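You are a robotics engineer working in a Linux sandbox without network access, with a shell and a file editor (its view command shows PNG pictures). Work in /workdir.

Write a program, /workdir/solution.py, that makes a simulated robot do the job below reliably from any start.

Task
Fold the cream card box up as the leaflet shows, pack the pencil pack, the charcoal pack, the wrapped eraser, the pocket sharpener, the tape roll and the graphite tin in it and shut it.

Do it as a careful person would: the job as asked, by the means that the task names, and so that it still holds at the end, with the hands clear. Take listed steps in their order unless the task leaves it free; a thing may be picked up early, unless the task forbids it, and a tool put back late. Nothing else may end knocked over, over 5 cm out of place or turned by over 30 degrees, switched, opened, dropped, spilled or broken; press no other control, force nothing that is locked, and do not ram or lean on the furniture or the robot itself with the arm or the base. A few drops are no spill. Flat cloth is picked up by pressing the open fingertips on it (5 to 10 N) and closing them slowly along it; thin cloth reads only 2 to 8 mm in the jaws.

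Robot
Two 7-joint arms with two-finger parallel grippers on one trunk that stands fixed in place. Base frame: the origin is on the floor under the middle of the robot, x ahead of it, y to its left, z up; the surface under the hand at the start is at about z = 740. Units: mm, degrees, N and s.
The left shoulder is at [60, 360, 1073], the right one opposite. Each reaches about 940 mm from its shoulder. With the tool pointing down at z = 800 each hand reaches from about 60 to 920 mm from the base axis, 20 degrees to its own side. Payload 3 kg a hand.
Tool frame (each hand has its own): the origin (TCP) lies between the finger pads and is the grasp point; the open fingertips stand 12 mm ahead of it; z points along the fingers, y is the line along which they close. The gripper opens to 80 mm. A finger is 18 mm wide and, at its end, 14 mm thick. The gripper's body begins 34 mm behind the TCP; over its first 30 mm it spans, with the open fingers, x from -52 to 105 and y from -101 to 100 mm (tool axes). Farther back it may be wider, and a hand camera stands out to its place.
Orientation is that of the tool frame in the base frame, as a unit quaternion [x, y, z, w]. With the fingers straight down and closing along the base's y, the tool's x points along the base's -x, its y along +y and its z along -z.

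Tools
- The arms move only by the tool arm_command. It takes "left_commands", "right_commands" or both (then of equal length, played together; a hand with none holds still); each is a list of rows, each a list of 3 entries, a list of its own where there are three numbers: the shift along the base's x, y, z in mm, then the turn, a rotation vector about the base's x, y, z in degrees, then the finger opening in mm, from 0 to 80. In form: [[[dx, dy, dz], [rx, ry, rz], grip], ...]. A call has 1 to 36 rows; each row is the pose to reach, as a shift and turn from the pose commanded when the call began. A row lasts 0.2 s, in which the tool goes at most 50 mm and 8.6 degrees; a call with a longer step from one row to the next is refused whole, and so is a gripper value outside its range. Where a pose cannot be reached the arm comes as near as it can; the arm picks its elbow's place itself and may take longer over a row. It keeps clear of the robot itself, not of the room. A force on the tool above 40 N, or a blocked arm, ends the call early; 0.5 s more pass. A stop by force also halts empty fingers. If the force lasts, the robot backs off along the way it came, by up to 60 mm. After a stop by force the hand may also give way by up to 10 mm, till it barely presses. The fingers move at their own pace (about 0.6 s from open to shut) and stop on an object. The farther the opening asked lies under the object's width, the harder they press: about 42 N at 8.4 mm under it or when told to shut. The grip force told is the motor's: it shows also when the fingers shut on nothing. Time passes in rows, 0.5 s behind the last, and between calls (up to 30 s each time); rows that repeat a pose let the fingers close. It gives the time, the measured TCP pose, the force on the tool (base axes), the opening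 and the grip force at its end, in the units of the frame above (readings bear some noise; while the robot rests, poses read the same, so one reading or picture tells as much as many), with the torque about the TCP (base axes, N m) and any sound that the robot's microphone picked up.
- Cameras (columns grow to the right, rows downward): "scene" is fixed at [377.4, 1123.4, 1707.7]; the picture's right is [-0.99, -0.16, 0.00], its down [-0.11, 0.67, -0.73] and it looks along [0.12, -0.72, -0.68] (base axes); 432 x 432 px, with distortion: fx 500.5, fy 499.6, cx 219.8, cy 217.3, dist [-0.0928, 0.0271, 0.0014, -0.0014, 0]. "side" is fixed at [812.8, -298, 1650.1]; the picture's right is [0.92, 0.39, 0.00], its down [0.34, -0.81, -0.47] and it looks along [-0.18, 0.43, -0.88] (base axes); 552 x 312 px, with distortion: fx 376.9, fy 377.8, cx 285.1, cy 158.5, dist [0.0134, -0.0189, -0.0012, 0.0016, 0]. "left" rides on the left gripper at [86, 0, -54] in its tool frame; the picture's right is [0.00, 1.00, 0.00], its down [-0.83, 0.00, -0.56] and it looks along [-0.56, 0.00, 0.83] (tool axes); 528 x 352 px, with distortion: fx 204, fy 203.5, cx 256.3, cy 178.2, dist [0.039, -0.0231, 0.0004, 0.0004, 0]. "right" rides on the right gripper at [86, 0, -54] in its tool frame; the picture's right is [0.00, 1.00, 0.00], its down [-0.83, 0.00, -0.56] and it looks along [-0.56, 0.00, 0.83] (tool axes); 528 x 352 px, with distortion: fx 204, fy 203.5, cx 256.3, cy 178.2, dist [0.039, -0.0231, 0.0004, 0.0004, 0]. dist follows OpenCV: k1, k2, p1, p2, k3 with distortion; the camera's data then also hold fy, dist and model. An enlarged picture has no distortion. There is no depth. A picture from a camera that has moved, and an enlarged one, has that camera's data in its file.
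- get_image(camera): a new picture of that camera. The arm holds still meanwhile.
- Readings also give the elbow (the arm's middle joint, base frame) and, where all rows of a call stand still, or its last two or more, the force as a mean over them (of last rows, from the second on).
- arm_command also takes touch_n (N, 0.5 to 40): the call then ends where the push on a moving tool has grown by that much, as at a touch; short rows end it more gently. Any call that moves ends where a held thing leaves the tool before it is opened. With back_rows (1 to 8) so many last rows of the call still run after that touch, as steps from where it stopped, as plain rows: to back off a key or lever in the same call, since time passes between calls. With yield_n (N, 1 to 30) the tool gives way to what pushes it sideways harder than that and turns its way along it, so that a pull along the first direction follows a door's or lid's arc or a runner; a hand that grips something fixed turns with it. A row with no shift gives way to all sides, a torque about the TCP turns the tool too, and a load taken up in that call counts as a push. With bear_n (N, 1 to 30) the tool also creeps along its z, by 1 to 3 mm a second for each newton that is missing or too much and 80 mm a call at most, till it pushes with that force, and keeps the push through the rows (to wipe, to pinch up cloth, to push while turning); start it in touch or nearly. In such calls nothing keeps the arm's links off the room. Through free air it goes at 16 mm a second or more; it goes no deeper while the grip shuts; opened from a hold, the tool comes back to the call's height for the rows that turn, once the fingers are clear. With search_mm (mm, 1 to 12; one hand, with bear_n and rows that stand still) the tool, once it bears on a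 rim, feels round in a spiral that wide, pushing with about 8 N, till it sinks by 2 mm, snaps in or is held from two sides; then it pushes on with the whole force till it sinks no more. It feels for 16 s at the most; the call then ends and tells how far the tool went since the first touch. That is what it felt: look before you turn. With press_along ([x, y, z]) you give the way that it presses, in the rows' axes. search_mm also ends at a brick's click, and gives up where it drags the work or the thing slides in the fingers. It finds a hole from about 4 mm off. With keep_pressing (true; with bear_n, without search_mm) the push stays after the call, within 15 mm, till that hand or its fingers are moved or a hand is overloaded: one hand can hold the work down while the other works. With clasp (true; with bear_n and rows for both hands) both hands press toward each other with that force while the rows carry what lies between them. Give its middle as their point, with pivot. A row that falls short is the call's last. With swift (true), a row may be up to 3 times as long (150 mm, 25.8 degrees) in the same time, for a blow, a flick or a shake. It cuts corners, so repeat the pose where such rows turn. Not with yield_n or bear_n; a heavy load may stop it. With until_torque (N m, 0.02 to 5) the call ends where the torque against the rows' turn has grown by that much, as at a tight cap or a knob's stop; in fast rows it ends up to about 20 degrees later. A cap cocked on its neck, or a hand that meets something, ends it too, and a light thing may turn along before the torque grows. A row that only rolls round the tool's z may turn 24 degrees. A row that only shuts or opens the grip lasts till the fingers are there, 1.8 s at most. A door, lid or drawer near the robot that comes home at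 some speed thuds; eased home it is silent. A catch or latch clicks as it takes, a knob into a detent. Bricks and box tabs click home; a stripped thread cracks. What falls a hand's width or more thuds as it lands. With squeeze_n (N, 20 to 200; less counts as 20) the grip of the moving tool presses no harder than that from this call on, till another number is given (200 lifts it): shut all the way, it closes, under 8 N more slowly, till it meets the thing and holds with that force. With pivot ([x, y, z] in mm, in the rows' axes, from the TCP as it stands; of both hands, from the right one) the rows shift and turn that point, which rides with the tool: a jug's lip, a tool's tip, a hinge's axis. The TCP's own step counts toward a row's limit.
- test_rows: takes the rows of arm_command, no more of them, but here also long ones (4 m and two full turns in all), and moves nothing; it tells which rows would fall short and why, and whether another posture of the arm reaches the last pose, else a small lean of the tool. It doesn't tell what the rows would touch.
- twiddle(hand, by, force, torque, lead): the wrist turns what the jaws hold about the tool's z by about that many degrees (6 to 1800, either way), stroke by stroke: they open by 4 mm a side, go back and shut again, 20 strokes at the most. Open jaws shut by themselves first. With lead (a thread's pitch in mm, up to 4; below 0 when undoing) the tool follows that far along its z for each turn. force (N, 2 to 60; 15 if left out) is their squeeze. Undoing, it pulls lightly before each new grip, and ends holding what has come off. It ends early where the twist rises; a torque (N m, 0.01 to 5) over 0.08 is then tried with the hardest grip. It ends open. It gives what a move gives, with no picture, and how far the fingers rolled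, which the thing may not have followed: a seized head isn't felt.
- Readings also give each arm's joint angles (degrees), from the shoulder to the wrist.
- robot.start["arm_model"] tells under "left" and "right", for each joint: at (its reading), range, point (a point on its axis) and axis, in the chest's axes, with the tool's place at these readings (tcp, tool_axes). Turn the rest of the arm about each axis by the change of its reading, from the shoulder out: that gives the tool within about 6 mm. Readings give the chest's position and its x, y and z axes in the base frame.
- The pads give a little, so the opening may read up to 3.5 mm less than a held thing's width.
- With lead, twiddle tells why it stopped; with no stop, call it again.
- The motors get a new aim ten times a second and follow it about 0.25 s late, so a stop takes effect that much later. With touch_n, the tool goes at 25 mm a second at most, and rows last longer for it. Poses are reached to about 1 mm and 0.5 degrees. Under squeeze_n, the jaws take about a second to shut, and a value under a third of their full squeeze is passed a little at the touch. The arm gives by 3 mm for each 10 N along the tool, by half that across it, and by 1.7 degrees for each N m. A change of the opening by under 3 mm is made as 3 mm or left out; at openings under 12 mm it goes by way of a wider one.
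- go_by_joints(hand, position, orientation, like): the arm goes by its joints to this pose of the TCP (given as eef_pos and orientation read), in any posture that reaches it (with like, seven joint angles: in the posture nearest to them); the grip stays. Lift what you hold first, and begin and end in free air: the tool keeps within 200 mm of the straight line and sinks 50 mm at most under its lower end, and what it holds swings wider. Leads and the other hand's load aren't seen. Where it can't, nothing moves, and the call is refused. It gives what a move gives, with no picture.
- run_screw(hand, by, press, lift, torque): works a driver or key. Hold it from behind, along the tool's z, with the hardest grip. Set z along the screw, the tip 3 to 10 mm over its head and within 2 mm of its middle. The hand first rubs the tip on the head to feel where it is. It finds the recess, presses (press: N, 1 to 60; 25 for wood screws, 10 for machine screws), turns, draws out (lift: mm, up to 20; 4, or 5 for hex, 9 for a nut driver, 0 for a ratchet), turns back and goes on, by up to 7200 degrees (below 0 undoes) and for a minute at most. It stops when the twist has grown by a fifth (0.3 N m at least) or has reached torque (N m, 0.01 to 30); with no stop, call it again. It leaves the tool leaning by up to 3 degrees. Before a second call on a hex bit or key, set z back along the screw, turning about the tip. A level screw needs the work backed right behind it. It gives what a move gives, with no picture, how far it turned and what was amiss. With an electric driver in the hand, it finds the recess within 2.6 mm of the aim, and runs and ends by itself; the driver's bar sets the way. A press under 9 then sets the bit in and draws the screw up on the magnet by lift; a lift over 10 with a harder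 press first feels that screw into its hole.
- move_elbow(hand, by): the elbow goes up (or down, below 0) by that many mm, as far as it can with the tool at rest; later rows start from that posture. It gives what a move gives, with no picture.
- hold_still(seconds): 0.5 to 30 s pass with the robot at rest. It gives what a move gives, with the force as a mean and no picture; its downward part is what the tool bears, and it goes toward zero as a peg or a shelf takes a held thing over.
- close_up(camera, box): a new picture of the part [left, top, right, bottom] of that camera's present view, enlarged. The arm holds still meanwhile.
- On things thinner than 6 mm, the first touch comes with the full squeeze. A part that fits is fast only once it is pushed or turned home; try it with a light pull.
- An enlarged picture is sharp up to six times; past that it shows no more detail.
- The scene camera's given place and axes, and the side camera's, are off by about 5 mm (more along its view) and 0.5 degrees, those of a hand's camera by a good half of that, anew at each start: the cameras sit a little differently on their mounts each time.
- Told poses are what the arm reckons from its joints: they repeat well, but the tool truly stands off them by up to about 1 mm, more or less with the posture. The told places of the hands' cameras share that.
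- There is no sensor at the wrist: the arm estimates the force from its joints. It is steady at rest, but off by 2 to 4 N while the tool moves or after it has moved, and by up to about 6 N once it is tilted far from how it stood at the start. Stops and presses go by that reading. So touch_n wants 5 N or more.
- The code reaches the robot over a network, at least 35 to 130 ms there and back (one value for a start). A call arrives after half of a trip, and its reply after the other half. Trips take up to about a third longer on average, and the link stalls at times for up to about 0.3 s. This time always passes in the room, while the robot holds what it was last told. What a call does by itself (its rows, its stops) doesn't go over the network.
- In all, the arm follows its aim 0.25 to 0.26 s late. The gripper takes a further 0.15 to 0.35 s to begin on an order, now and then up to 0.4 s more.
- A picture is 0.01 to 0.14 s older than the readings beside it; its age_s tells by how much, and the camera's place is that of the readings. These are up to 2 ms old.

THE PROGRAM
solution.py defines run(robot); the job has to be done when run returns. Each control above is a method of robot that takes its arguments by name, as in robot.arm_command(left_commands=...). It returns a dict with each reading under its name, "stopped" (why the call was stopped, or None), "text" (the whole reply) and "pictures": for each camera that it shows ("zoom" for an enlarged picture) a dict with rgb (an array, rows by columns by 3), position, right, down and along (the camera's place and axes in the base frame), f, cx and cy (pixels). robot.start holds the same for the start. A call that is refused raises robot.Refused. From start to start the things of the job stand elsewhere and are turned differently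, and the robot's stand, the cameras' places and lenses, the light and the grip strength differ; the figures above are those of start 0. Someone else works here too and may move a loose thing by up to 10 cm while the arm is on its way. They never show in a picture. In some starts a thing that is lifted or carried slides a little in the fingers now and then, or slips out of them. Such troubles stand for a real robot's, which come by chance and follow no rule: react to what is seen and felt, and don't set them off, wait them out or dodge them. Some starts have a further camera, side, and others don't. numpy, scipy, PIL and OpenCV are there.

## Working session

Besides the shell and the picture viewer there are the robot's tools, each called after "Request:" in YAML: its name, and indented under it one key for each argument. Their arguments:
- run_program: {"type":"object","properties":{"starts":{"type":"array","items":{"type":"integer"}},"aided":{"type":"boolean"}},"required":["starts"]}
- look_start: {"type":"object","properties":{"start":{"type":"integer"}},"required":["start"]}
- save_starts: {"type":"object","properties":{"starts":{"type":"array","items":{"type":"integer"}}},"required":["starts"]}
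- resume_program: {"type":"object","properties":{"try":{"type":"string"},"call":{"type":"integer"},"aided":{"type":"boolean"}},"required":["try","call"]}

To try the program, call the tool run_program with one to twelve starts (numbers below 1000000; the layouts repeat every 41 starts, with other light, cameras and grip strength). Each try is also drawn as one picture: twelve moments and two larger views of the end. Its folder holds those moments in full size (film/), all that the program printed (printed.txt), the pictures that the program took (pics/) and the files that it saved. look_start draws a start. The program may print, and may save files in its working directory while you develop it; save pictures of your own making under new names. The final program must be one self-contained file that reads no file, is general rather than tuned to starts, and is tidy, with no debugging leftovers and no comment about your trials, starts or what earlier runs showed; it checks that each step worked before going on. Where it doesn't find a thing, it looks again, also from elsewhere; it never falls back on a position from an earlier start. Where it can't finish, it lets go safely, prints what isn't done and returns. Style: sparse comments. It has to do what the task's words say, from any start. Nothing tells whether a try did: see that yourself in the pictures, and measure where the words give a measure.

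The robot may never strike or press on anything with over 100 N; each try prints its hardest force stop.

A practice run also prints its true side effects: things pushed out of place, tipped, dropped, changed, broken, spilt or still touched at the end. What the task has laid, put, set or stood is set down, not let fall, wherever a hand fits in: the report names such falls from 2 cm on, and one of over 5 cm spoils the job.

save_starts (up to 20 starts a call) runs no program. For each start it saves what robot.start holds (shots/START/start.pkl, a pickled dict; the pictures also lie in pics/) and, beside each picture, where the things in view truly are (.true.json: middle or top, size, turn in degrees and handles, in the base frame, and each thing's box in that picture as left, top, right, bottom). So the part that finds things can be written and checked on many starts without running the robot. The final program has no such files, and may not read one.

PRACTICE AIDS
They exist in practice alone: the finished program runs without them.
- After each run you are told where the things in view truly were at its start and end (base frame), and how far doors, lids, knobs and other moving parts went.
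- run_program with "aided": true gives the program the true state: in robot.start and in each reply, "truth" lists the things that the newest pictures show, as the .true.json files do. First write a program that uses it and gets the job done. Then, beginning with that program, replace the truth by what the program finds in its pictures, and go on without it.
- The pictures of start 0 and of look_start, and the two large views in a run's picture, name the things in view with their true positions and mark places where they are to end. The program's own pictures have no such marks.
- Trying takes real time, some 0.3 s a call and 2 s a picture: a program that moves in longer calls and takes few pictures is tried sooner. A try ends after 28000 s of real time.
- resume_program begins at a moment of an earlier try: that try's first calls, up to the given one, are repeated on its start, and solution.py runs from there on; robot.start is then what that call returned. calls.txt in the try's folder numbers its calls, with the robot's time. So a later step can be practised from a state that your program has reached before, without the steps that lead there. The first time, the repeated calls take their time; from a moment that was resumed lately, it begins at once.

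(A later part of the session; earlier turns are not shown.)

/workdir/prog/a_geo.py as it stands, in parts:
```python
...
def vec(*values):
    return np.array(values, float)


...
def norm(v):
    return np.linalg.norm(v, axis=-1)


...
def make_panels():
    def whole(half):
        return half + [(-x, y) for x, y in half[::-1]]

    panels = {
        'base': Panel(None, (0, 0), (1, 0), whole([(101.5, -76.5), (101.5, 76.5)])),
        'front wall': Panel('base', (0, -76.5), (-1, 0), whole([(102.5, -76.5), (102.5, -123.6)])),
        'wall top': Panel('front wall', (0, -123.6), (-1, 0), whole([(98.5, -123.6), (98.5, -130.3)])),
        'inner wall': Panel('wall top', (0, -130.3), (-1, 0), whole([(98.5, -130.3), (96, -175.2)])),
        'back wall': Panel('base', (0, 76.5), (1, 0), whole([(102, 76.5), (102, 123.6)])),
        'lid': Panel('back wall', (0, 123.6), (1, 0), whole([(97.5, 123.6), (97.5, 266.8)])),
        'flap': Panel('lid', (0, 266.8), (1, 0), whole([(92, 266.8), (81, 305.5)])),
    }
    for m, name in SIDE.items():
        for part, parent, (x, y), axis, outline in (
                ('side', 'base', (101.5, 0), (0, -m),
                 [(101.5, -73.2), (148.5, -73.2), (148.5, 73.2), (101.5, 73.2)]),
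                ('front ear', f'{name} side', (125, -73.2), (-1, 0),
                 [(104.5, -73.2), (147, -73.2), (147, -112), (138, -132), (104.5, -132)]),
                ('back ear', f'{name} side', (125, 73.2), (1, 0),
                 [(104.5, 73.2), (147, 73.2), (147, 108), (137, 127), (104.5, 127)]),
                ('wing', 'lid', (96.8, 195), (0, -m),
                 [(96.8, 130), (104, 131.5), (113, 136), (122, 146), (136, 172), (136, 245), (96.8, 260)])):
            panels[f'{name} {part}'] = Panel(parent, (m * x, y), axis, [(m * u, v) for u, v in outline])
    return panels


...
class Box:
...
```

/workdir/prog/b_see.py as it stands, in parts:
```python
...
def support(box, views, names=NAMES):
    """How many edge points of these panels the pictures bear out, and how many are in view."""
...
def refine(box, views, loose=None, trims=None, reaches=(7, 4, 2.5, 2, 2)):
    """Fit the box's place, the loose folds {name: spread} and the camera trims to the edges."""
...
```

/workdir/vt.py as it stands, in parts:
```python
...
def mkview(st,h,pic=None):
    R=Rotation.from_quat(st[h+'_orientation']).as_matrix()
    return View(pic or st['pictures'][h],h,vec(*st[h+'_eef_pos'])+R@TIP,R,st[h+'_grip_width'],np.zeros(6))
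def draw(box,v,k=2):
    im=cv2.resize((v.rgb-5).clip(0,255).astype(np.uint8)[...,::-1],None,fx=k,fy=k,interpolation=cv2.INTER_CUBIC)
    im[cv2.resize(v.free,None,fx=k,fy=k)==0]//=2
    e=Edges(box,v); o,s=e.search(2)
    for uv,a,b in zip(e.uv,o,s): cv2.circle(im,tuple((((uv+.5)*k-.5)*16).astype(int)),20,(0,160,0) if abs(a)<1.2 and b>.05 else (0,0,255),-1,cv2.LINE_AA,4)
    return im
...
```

View /tmp/m.png

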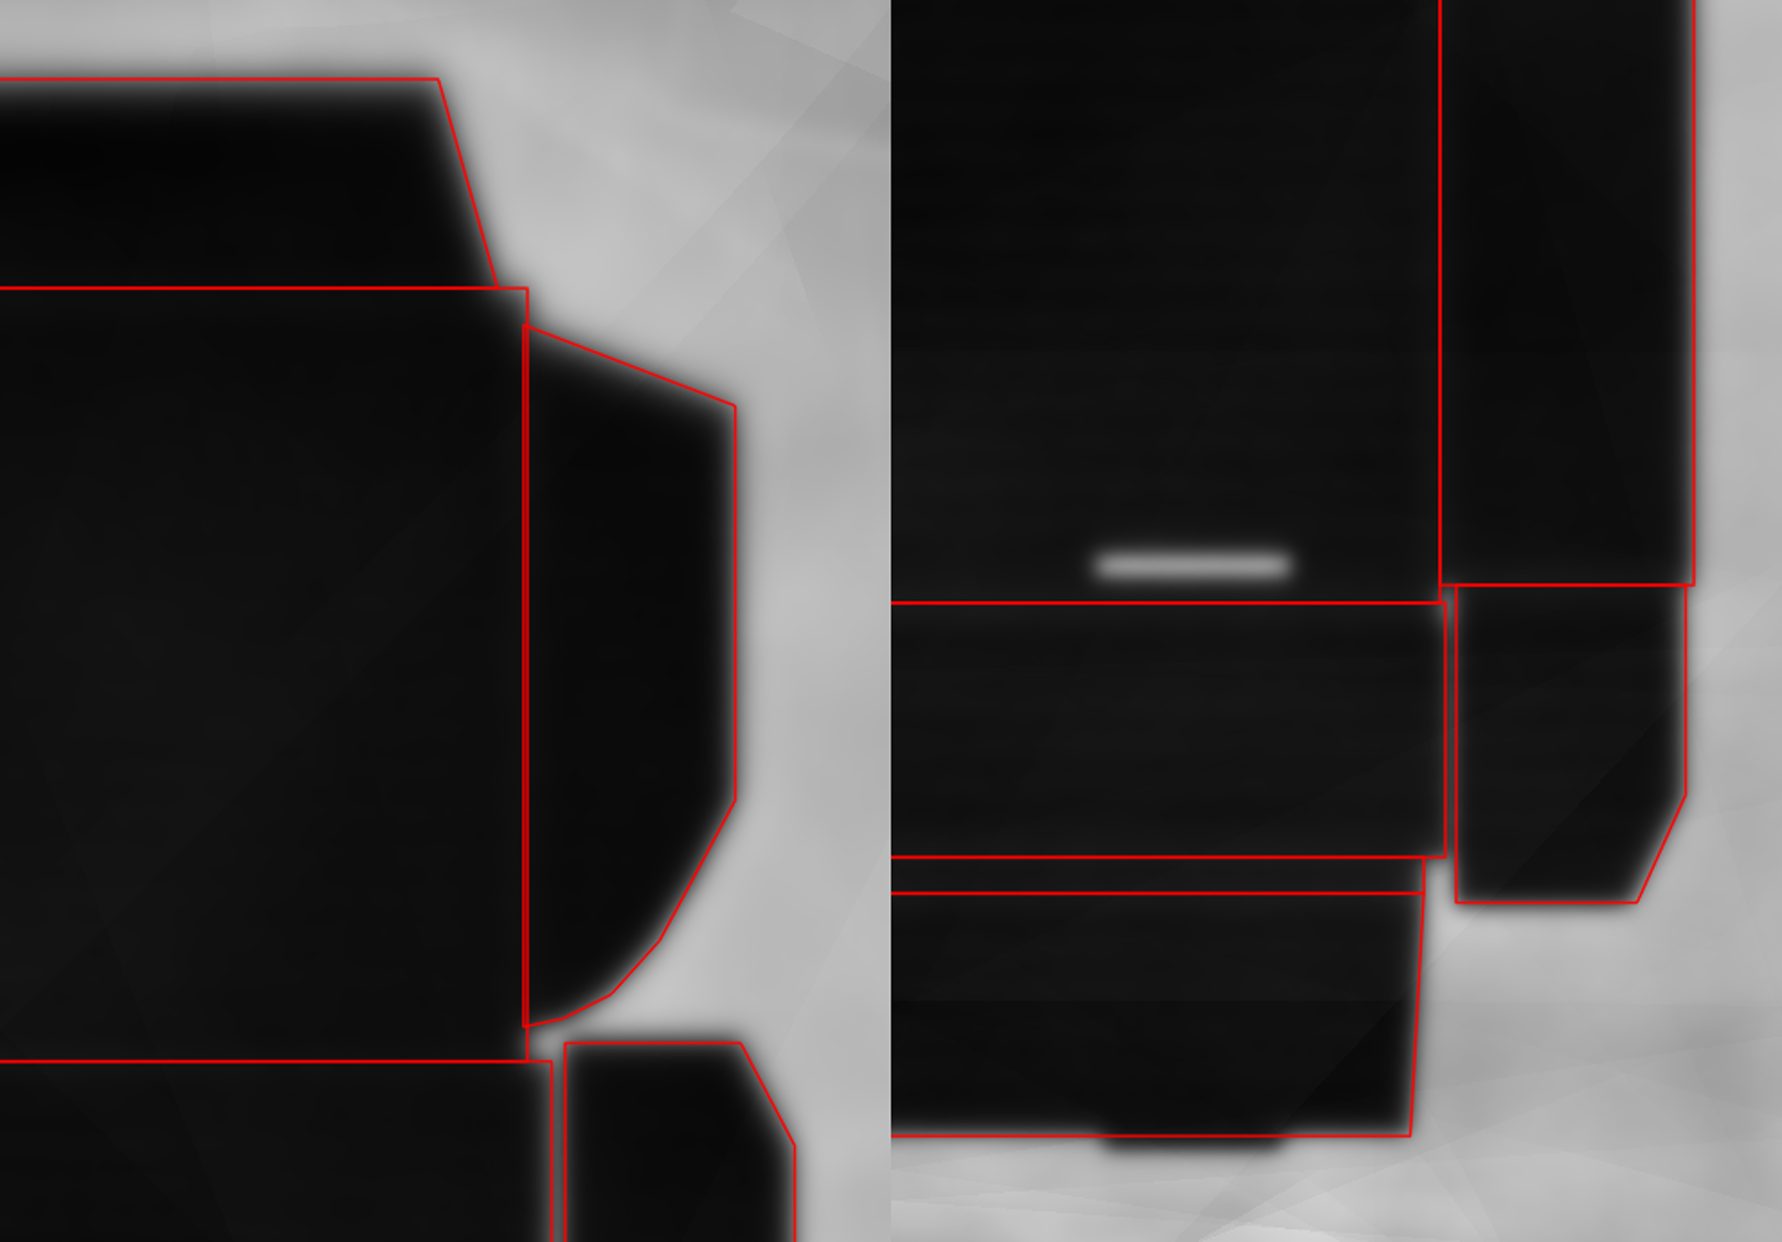

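```bash
cd /workdir; python3 - <<'E'
s=open('prog/a_geo.py').read()
s=s.replace("[(104.5, -73.2), (147, -73.2), (147, -112), (138, -132), (104.5, -132)]","[(104.5, -73.2), (146.8, -73.2), (146.8, -112), (137, -132.8), (104.5, -132.8)]")
s=s.replace("[(104.5, 73.2), (147, 73.2), (147, 108), (137, 127), (104.5, 127)]),","[(104.5, 73.2), (146.8, 73.2), (146.8, 107), (137, 128), (104.5, 128)]),\n                ('tab', 'inner wall', (56, -175.2), (-1, 0),\n                 [(39.5, -175.2), (72.5, -175.2), (72.5, -178), (39.5, -178)]),")
s=s.replace("[(96.8, 130), (104, 131.5), (113, 136), (122, 146), (136, 172), (136, 245), (96.8, 260)]","[(96.8, 130), (104, 131.5), (113, 136), (122, 146), (136.2, 172), (136.2, 245), (96.8, 260)]")
open('prog/a_geo.py','w').write(s)
E
cat > t_.py <<'E'
from vt import *
import glob
ims=[]
MAP={'left lid wing':'left wing','right lid wing':'right wing','lid flap':'flap'}
for run in ('034','038','039','041','048','050','052','055','057'):
    d=f'runs/{run}_start2'; reps=[json.loads(l) for l in open(d+'/replies.txt')]; T={}; known=[]
    for r in reps:
        for t in r.get('truth') or []: T[t['name']]=t
        known.append(dict(T))
    for f in sorted(glob.glob(d+'/pics/*_left.json')+glob.glob(d+'/pics/*_right.json')):
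        c=json.load(open(f)); h=f[:-5].split('_')[-1]; c['rgb']=cv2.imread(f[:-4]+'png')[...,::-1]
        def off(r): return norm(vec(*r[h+'_eef_pos'])+Rotation.from_quat(r[h+'_orientation']).apply((86,0,-54))-c['position']) if h+'_eef_pos' in r else 99
        i=min(range(len(reps)),key=lambda i:off(reps[i])+(0 if 'age_s' in reps[i]['text'] or 'picture' in reps[i]['text'] else 1)); T=known[min(i+1,len(reps)-1)] if 0 else known[i]
        if 'cream card box' not in T: continue
        t=T['cream card box']; folds={MAP.get(k[15:],k[15:]):v['now'] for k,v in T.items() if 'now' in v}
        if int(run)>=38:
            dflt={'left side':90,'right side':90,'left front ear':89,'right front ear':89,'left back ear':86,'right back ear':86}
            if int(run)>=48: dflt.update({'front wall':90,'wall top':80,'inner wall':100})
            folds={**dflt,**folds}
        b=Box((*t['centre'][:2],t['yaw']),740,folds); v=mkview(reps[i],h,c)
        loose={k:4 for k,a in folds.items() if abs(a)>3}; t0=time.time()
        b2=refine(b,[v],loose,{h:np.zeros(6)})
        print(run,f[-14:-5],round(off(reps[i]),1),b2.place-b.place,np.round(support(b2,[v])),' '.join(f"{''.join(w[0] for w in k.split())}{folds[k]:.0f}{b2.folds[k]-folds[k]:+.1f}" for k in loose),round(time.time()-t0,2))
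        ims.append((run+f[-14:-5],draw(b2,v,1.2)))
pickle.dump(ims,open('/tmp/ims.pkl','wb'))
sel=[im for n,im in ims if n in ('034/066_left','034067_right','048271_right','050/308_left','057415_right','050/294_left')]+[im for n,im in ims if n[:3] in('041','055')][:3]
sel+=[sel[0]*0]*(9-len(sel))
cv2.imwrite('/tmp/m.png',np.vstack([np.hstack(sel[i:i+3]) for i in (0,3,6)]))
E
python3 t_.py
```

```text
034 /000_left 0.8 [ 0.4 -1.3  0.6] [181. 212.]  0.06
034 000_right 0.3 [ 0.  -5.1  0.2] [120. 160.]  0.06
034 /002_left 0.3 [-0.4 -0.2  0.6] [153. 186.]  0.06
034 036_right 0.6 [-2.  -2.2 -0.8] [175. 224.] lbe-36-0.3 ls93+0.8 lfe-34+0.0 0.06
034 /066_left 0.8 [-1.1 -1.4 -0.3] [271. 396.] lbe-36-0.2 rbe-35+1.2 ls93+0.7 rs92+0.0 lfe-34-0.8 rfe-35+0.6 0.07
034 067_right 0.5 [-1.9 -2.6 -0.7] [179. 253.] lbe-36-0.7 rbe-35+0.5 ls93+0.3 rs92+0.1 lfe-34+0.0 rfe-35-0.5 0.07
038 143_right 0.7 [0.9 1.1 0. ] [150. 231.] ls90+2.5 rs90+0.0 lfe86-0.0 rfe87+0.0 lbe86+1.7 rbe86+0.0 0.08
038 /174_left 1.1 [-0.6  0.6 -0. ] [212. 351.] ls89+1.8 rs90+0.4 lfe88+1.8 rfe88+0.9 lbe86-0.9 rbe86-1.1 fw52+0.6 wt56+0.0 iw33+1.7 0.09
038 175_right 1.1 [ 0.9 -1.8 -0.6] [178. 307.] ls89+2.6 rs90+0.4 lfe88+0.0 rfe88+0.0 lbe86-0.0 rbe86+0.0 fw52-1.7 wt56+1.0 iw33+1.1 0.08
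039 /180_left 0.9 [-0.2 -0.6  0.3] [281. 374.] ls89+2.4 rs90-0.7 lfe88-2.1 rfe88+0.9 lbe86-0.3 rbe86-1.3 wt57-0.9 iw44-1.9 fw52+3.3 0.08
039 181_right 0.5 [ 2.4 -1.1  0.2] [141. 278.] ls89+2.0 rs90+2.4 lfe88+0.0 rfe88+0.0 lbe86+0.9 rbe86+0.4 wt57-1.5 iw44-0.8 fw52+1.2 0.08
041 /184_left 1.1 [-1.5 -0.4 -0.1] [207. 337.] ls90+1.8 rs90-1.3 lfe89-0.1 rfe90+0.0 lbe86-0.3 rbe86-2.0 iw108+0.0 fw90+1.7 wt70+0.0 0.08
041 185_right 0.9 [ 0.7  0.7 -0.2] [186. 315.] ls90+1.4 rs90+0.6 lfe89+0.0 rfe90+0.0 lbe86-0.3 rbe86+0.8 iw108+0.0 fw90-0.2 wt70-0.0 0.08
048 203_right 0.9 [ 1.  -0.5 -0.2] [104. 190.] ls90+2.2 rs90+0.9 lfe89+0.0 rfe90+0.0 lbe86-0.8 rbe86-0.2 fw90+0.3 wt80+0.1 iw99+0.0 0.08
048 215_right 0.6 [-0.1  2.1 -0.1] [ 92. 159.] ls90+1.9 rs90-1.6 lfe89+0.0 rfe90+0.0 lbe86+0.7 rbe86-0.0 fw90-3.1 wt80+0.2 iw99+0.0 0.09
048 225_right 0.6 [-0.2  2.2 -0.1] [ 93. 160.] ls90+0.7 rs90-1.3 lfe89+0.0 rfe90+0.1 lbe86+0.9 rbe86+0.3 fw90-3.4 wt80+0.2 iw99+0.0 0.08
048 237_right 0.5 [ 0.4 -1.1 -0.1] [ 94. 169.] ls90+0.6 rs90+0.4 lfe89+0.0 rfe90+0.0 lbe86+0.0 rbe86+0.0 fw90+1.2 wt80+0.3 iw99+0.0 0.08
048 247_right 0.5 [ 1.5 -0.6 -0.1] [ 88. 166.] ls90-0.3 rs90+0.7 lfe89+0.0 rfe90+0.0 lbe86+0.0 rbe86+0.0 fw90+0.4 wt80+0.0 iw99+0.0 0.08
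048 258_right 0.5 [ 1.  -0.9  0. ] [135. 207.] ls90-0.2 rs90+1.2 lfe89+0.0 rfe90+0.0 lbe86+0.0 rbe86+2.8 fw90-0.6 wt80-0.1 iw99+0.0 0.07
048 269_right 0.9 [ 0.6 -0.4 -0. ] [137. 216.] ls90+0.5 rs90-0.3 lfe89+0.0 rfe90+0.0 lbe86+1.9 rbe86+0.0 fw90-0.8 wt80-0.0 iw99+0.0 0.08
048 271_right 2.1 [ 0.7  0.1 -0.1] [101. 157.] ls90+0.9 rs90+0.0 lfe89+0.0 rfe90+0.0 lbe86+0.1 rbe86+0.0 fw90-1.6 wt80+0.0 iw99+0.0 0.07
050 /294_left 0.8 [2.5 0.1 0.4] [ 45. 215.] ls90-0.9 rs90-0.0 lfe89+0.0 rfe89+0.0 lbe86-0.9 rbe86-0.9 fw90+0.0 wt80+0.0 iw100+0.0 0.07
050 /308_left 1.0 [-1.1 -0.   0.1] [ 74. 222.] ls90+1.3 rs90-1.9 lfe90+0.0 rfe90+0.0 lbe86+0.5 rbe86-2.1 fw90+0.0 wt80+0.0 iw101+0.0 f56+0.0 0.07
052 318_right 0.5 [-1.  -1.4 -0.4] [140. 226.] ls90+1.5 rs90+0.3 lfe89+0.0 rfe89+0.0 lbe86-0.0 rbe86-0.0 fw90-0.3 wt79-0.1 iw100+0.0 bw37-0.6 0.08
052 /322_left 0.9 [-2.3  2.8 -1. ] [ 68. 201.] ls90+0.1 rs90-0.9 lfe89+0.0 rfe89+0.0 lbe86+0.0 rbe86-1.6 fw90+0.0 wt79+0.0 iw100+0.0 bw37-0.1 f56+0.7 0.08
052 323_right 0.4 [-1.9 -1.6  0.8] [ 55. 199.] ls90+0.1 rs90+0.2 lfe89+0.0 rfe89+0.0 lbe86-3.0 rbe86-0.4 fw90+0.0 wt79+0.0 iw100+0.0 bw37-0.3 f56+0.2 0.08
052 /334_left 1.2 [ 1.1  0.3 -0.7] [ 66. 167.] ls90+0.0 rs90-1.5 lfe89+0.0 rfe89+0.0 lbe86+0.0 rbe86+0.1 fw90+0.0 wt79+0.0 iw100+0.0 bw35-0.5 rw59-0.9 f56+0.0 lw60-0.7 0.08
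052 335_right 0.3 [ 1.  -2.1 -0.1] [ 64. 166.] ls90-0.2 rs90+0.0 lfe89+0.0 rfe89+0.0 lbe86-0.1 rbe86+0.0 fw90+0.0 wt79+0.0 iw100+0.0 bw35-0.6 rw59+0.5 f56+0.0 lw60-0.1 0.08
052 /338_left 0.6 [-0.2  1.2 -1.4] [ 19. 120.] ls90+0.0 rs90+0.0 lfe89+0.0 rfe89+0.0 lbe86+0.0 rbe86+0.2 fw90+0.0 wt79+0.0 iw100+0.0 bw35-0.3 rw59+0.0 f56+0.7 lw60-0.1 0.08
055 366_right 0.7 [ 1.  -0.7  0.1] [134. 204.] ls90+1.2 rs90-0.7 lfe89+0.0 rfe89+0.0 lbe86-0.1 rbe86+1.0 fw90-1.8 wt79+0.0 iw100+0.0 rw104+0.0 lw100-0.8 f56+0.0 bw37-1.0 0.08
055 372_right 1.3 [ 1.5 -0.5 -0.3] [115. 182.] ls90+1.4 rs90+1.5 lfe89+0.0 rfe89+0.0 lbe86+0.5 rbe86-0.9 fw90-0.4 wt79+0.0 iw100-0.0 rw103+0.0 lw100-0.6 f56+0.0 bw37-0.2 0.08
055 380_right 0.1 [-5.9 -3.5  0.8] [ 30. 137.] ls90+0.0 rs90+0.0 lfe89+0.0 rfe89+0.0 lbe90+0.0 rbe90+0.0 fw90+0.2 wt79+0.0 iw100+0.0 rw103+0.0 lw100+0.0 f56+0.0 l9+0.0 bw90+0.0 0.08
055 384_right 1.0 [-4.6 -2.9 -1.4] [ 32. 134.] ls90+0.0 rs90+0.0 lfe89+0.0 rfe89+0.0 lbe91+0.0 rbe91+0.0 fw90+0.1 wt79+0.0 iw100+0.0 rw103+0.0 lw100+0.0 f56+0.0 l37+0.0 bw91+0.0 0.08
055 387_right 0.5 [-3.6 -1.3  1. ] [ 44. 181.] ls90+2.1 rs90-1.5 lfe89+0.0 rfe89+0.0 lbe90+0.0 rbe90+0.0 fw90+0.9 wt79+0.2 iw100+0.0 rw103+0.0 lw100+0.0 f56+0.0 l26+0.0 bw90+0.3 0.1
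055 399_right 0.6 [ 0.6 -0.4  0.1] [ 90. 131.] ls90+0.1 rs90+0.5 lfe89+0.0 rfe89+0.0 lbe88-0.0 rbe88+1.2 fw90+0.0 wt79+0.0 iw100+0.0 rw103-2.0 lw100-0.7 f56+0.0 l18+2.3 bw67-2.0 0.1
055 401_right 0.8 [0.5 0.  0.1] [ 94. 131.] ls90+0.2 rs90+0.4 lfe89+0.0 rfe89+0.0 lbe88+0.8 rbe88+1.5 fw90+0.0 wt79+0.0 iw100+0.0 rw103-2.3 lw100-0.4 f56+0.0 l18+2.0 bw67-1.8 0.1
057 /392_left 0.8 [-0.6  0.3  0.2] [ 72. 155.] ls90+0.0 rs90+0.0 lfe89+0.0 rfe89+0.0 lbe90+0.0 rbe90+0.0 fw90+0.0 wt79+0.0 iw100+0.0 l34-0.2 f56+0.0 bw62-0.7 lw100+0.0 rw103-0.1 0.09
057 396_right 0.6 [-1.   2.5 -0.3] [ 68. 173.] ls90+0.0 rs90+0.0 lfe89+0.0 rfe89+0.0 lbe90+0.0 rbe90+0.0 fw90-0.1 wt79+0.0 iw100+0.0 l65+0.2 f56+0.4 bw90+0.4 0.09
057 402_right 0.7 [-0.3 -1.  -0.1] [ 92. 271.] ls90-2.0 rs90+2.1 lfe89+0.0 rfe89+0.0 lbe89+0.0 rbe89+0.0 fw90+0.0 wt79+0.1 iw100+0.0 l69-0.0 f104+3.3 bw87-0.1 lw100+0.0 rw103+0.2 0.1
057 406_right 0.4 [-0.6  0.6 -0.3] [ 87. 278.] ls90+3.9 rs90+0.6 lfe89+0.0 rfe89+0.0 lbe89+0.0 rbe89+0.0 fw90+0.9 wt79+0.5 iw100+0.0 l81+0.3 f93+0.8 bw87-0.6 lw100+0.4 rw103+0.2 0.1
057 412_right 0.5 [-1.1 -0.1  0.5] [137. 231.] ls90+2.6 rs90+2.7 lfe89+0.0 rfe89+0.0 lbe89+0.0 rbe89+0.0 fw90-1.9 wt79+0.0 iw100+0.0 l95-0.2 f85+0.0 bw88-2.2 lw99+0.0 rw103+0.0 0.1
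057 415_right 0.5 [-0.7  0.4  0.4] [139. 234.] ls90+2.7 rs90+2.8 lfe89+0.0 rfe89+0.0 lbe89+0.0 rbe89+0.0 fw90-1.5 wt79+0.1 iw100+0.0 l95-0.4 f85+0.0 bw88-2.0 lw99+0.0 rw103+0.0 0.09
```

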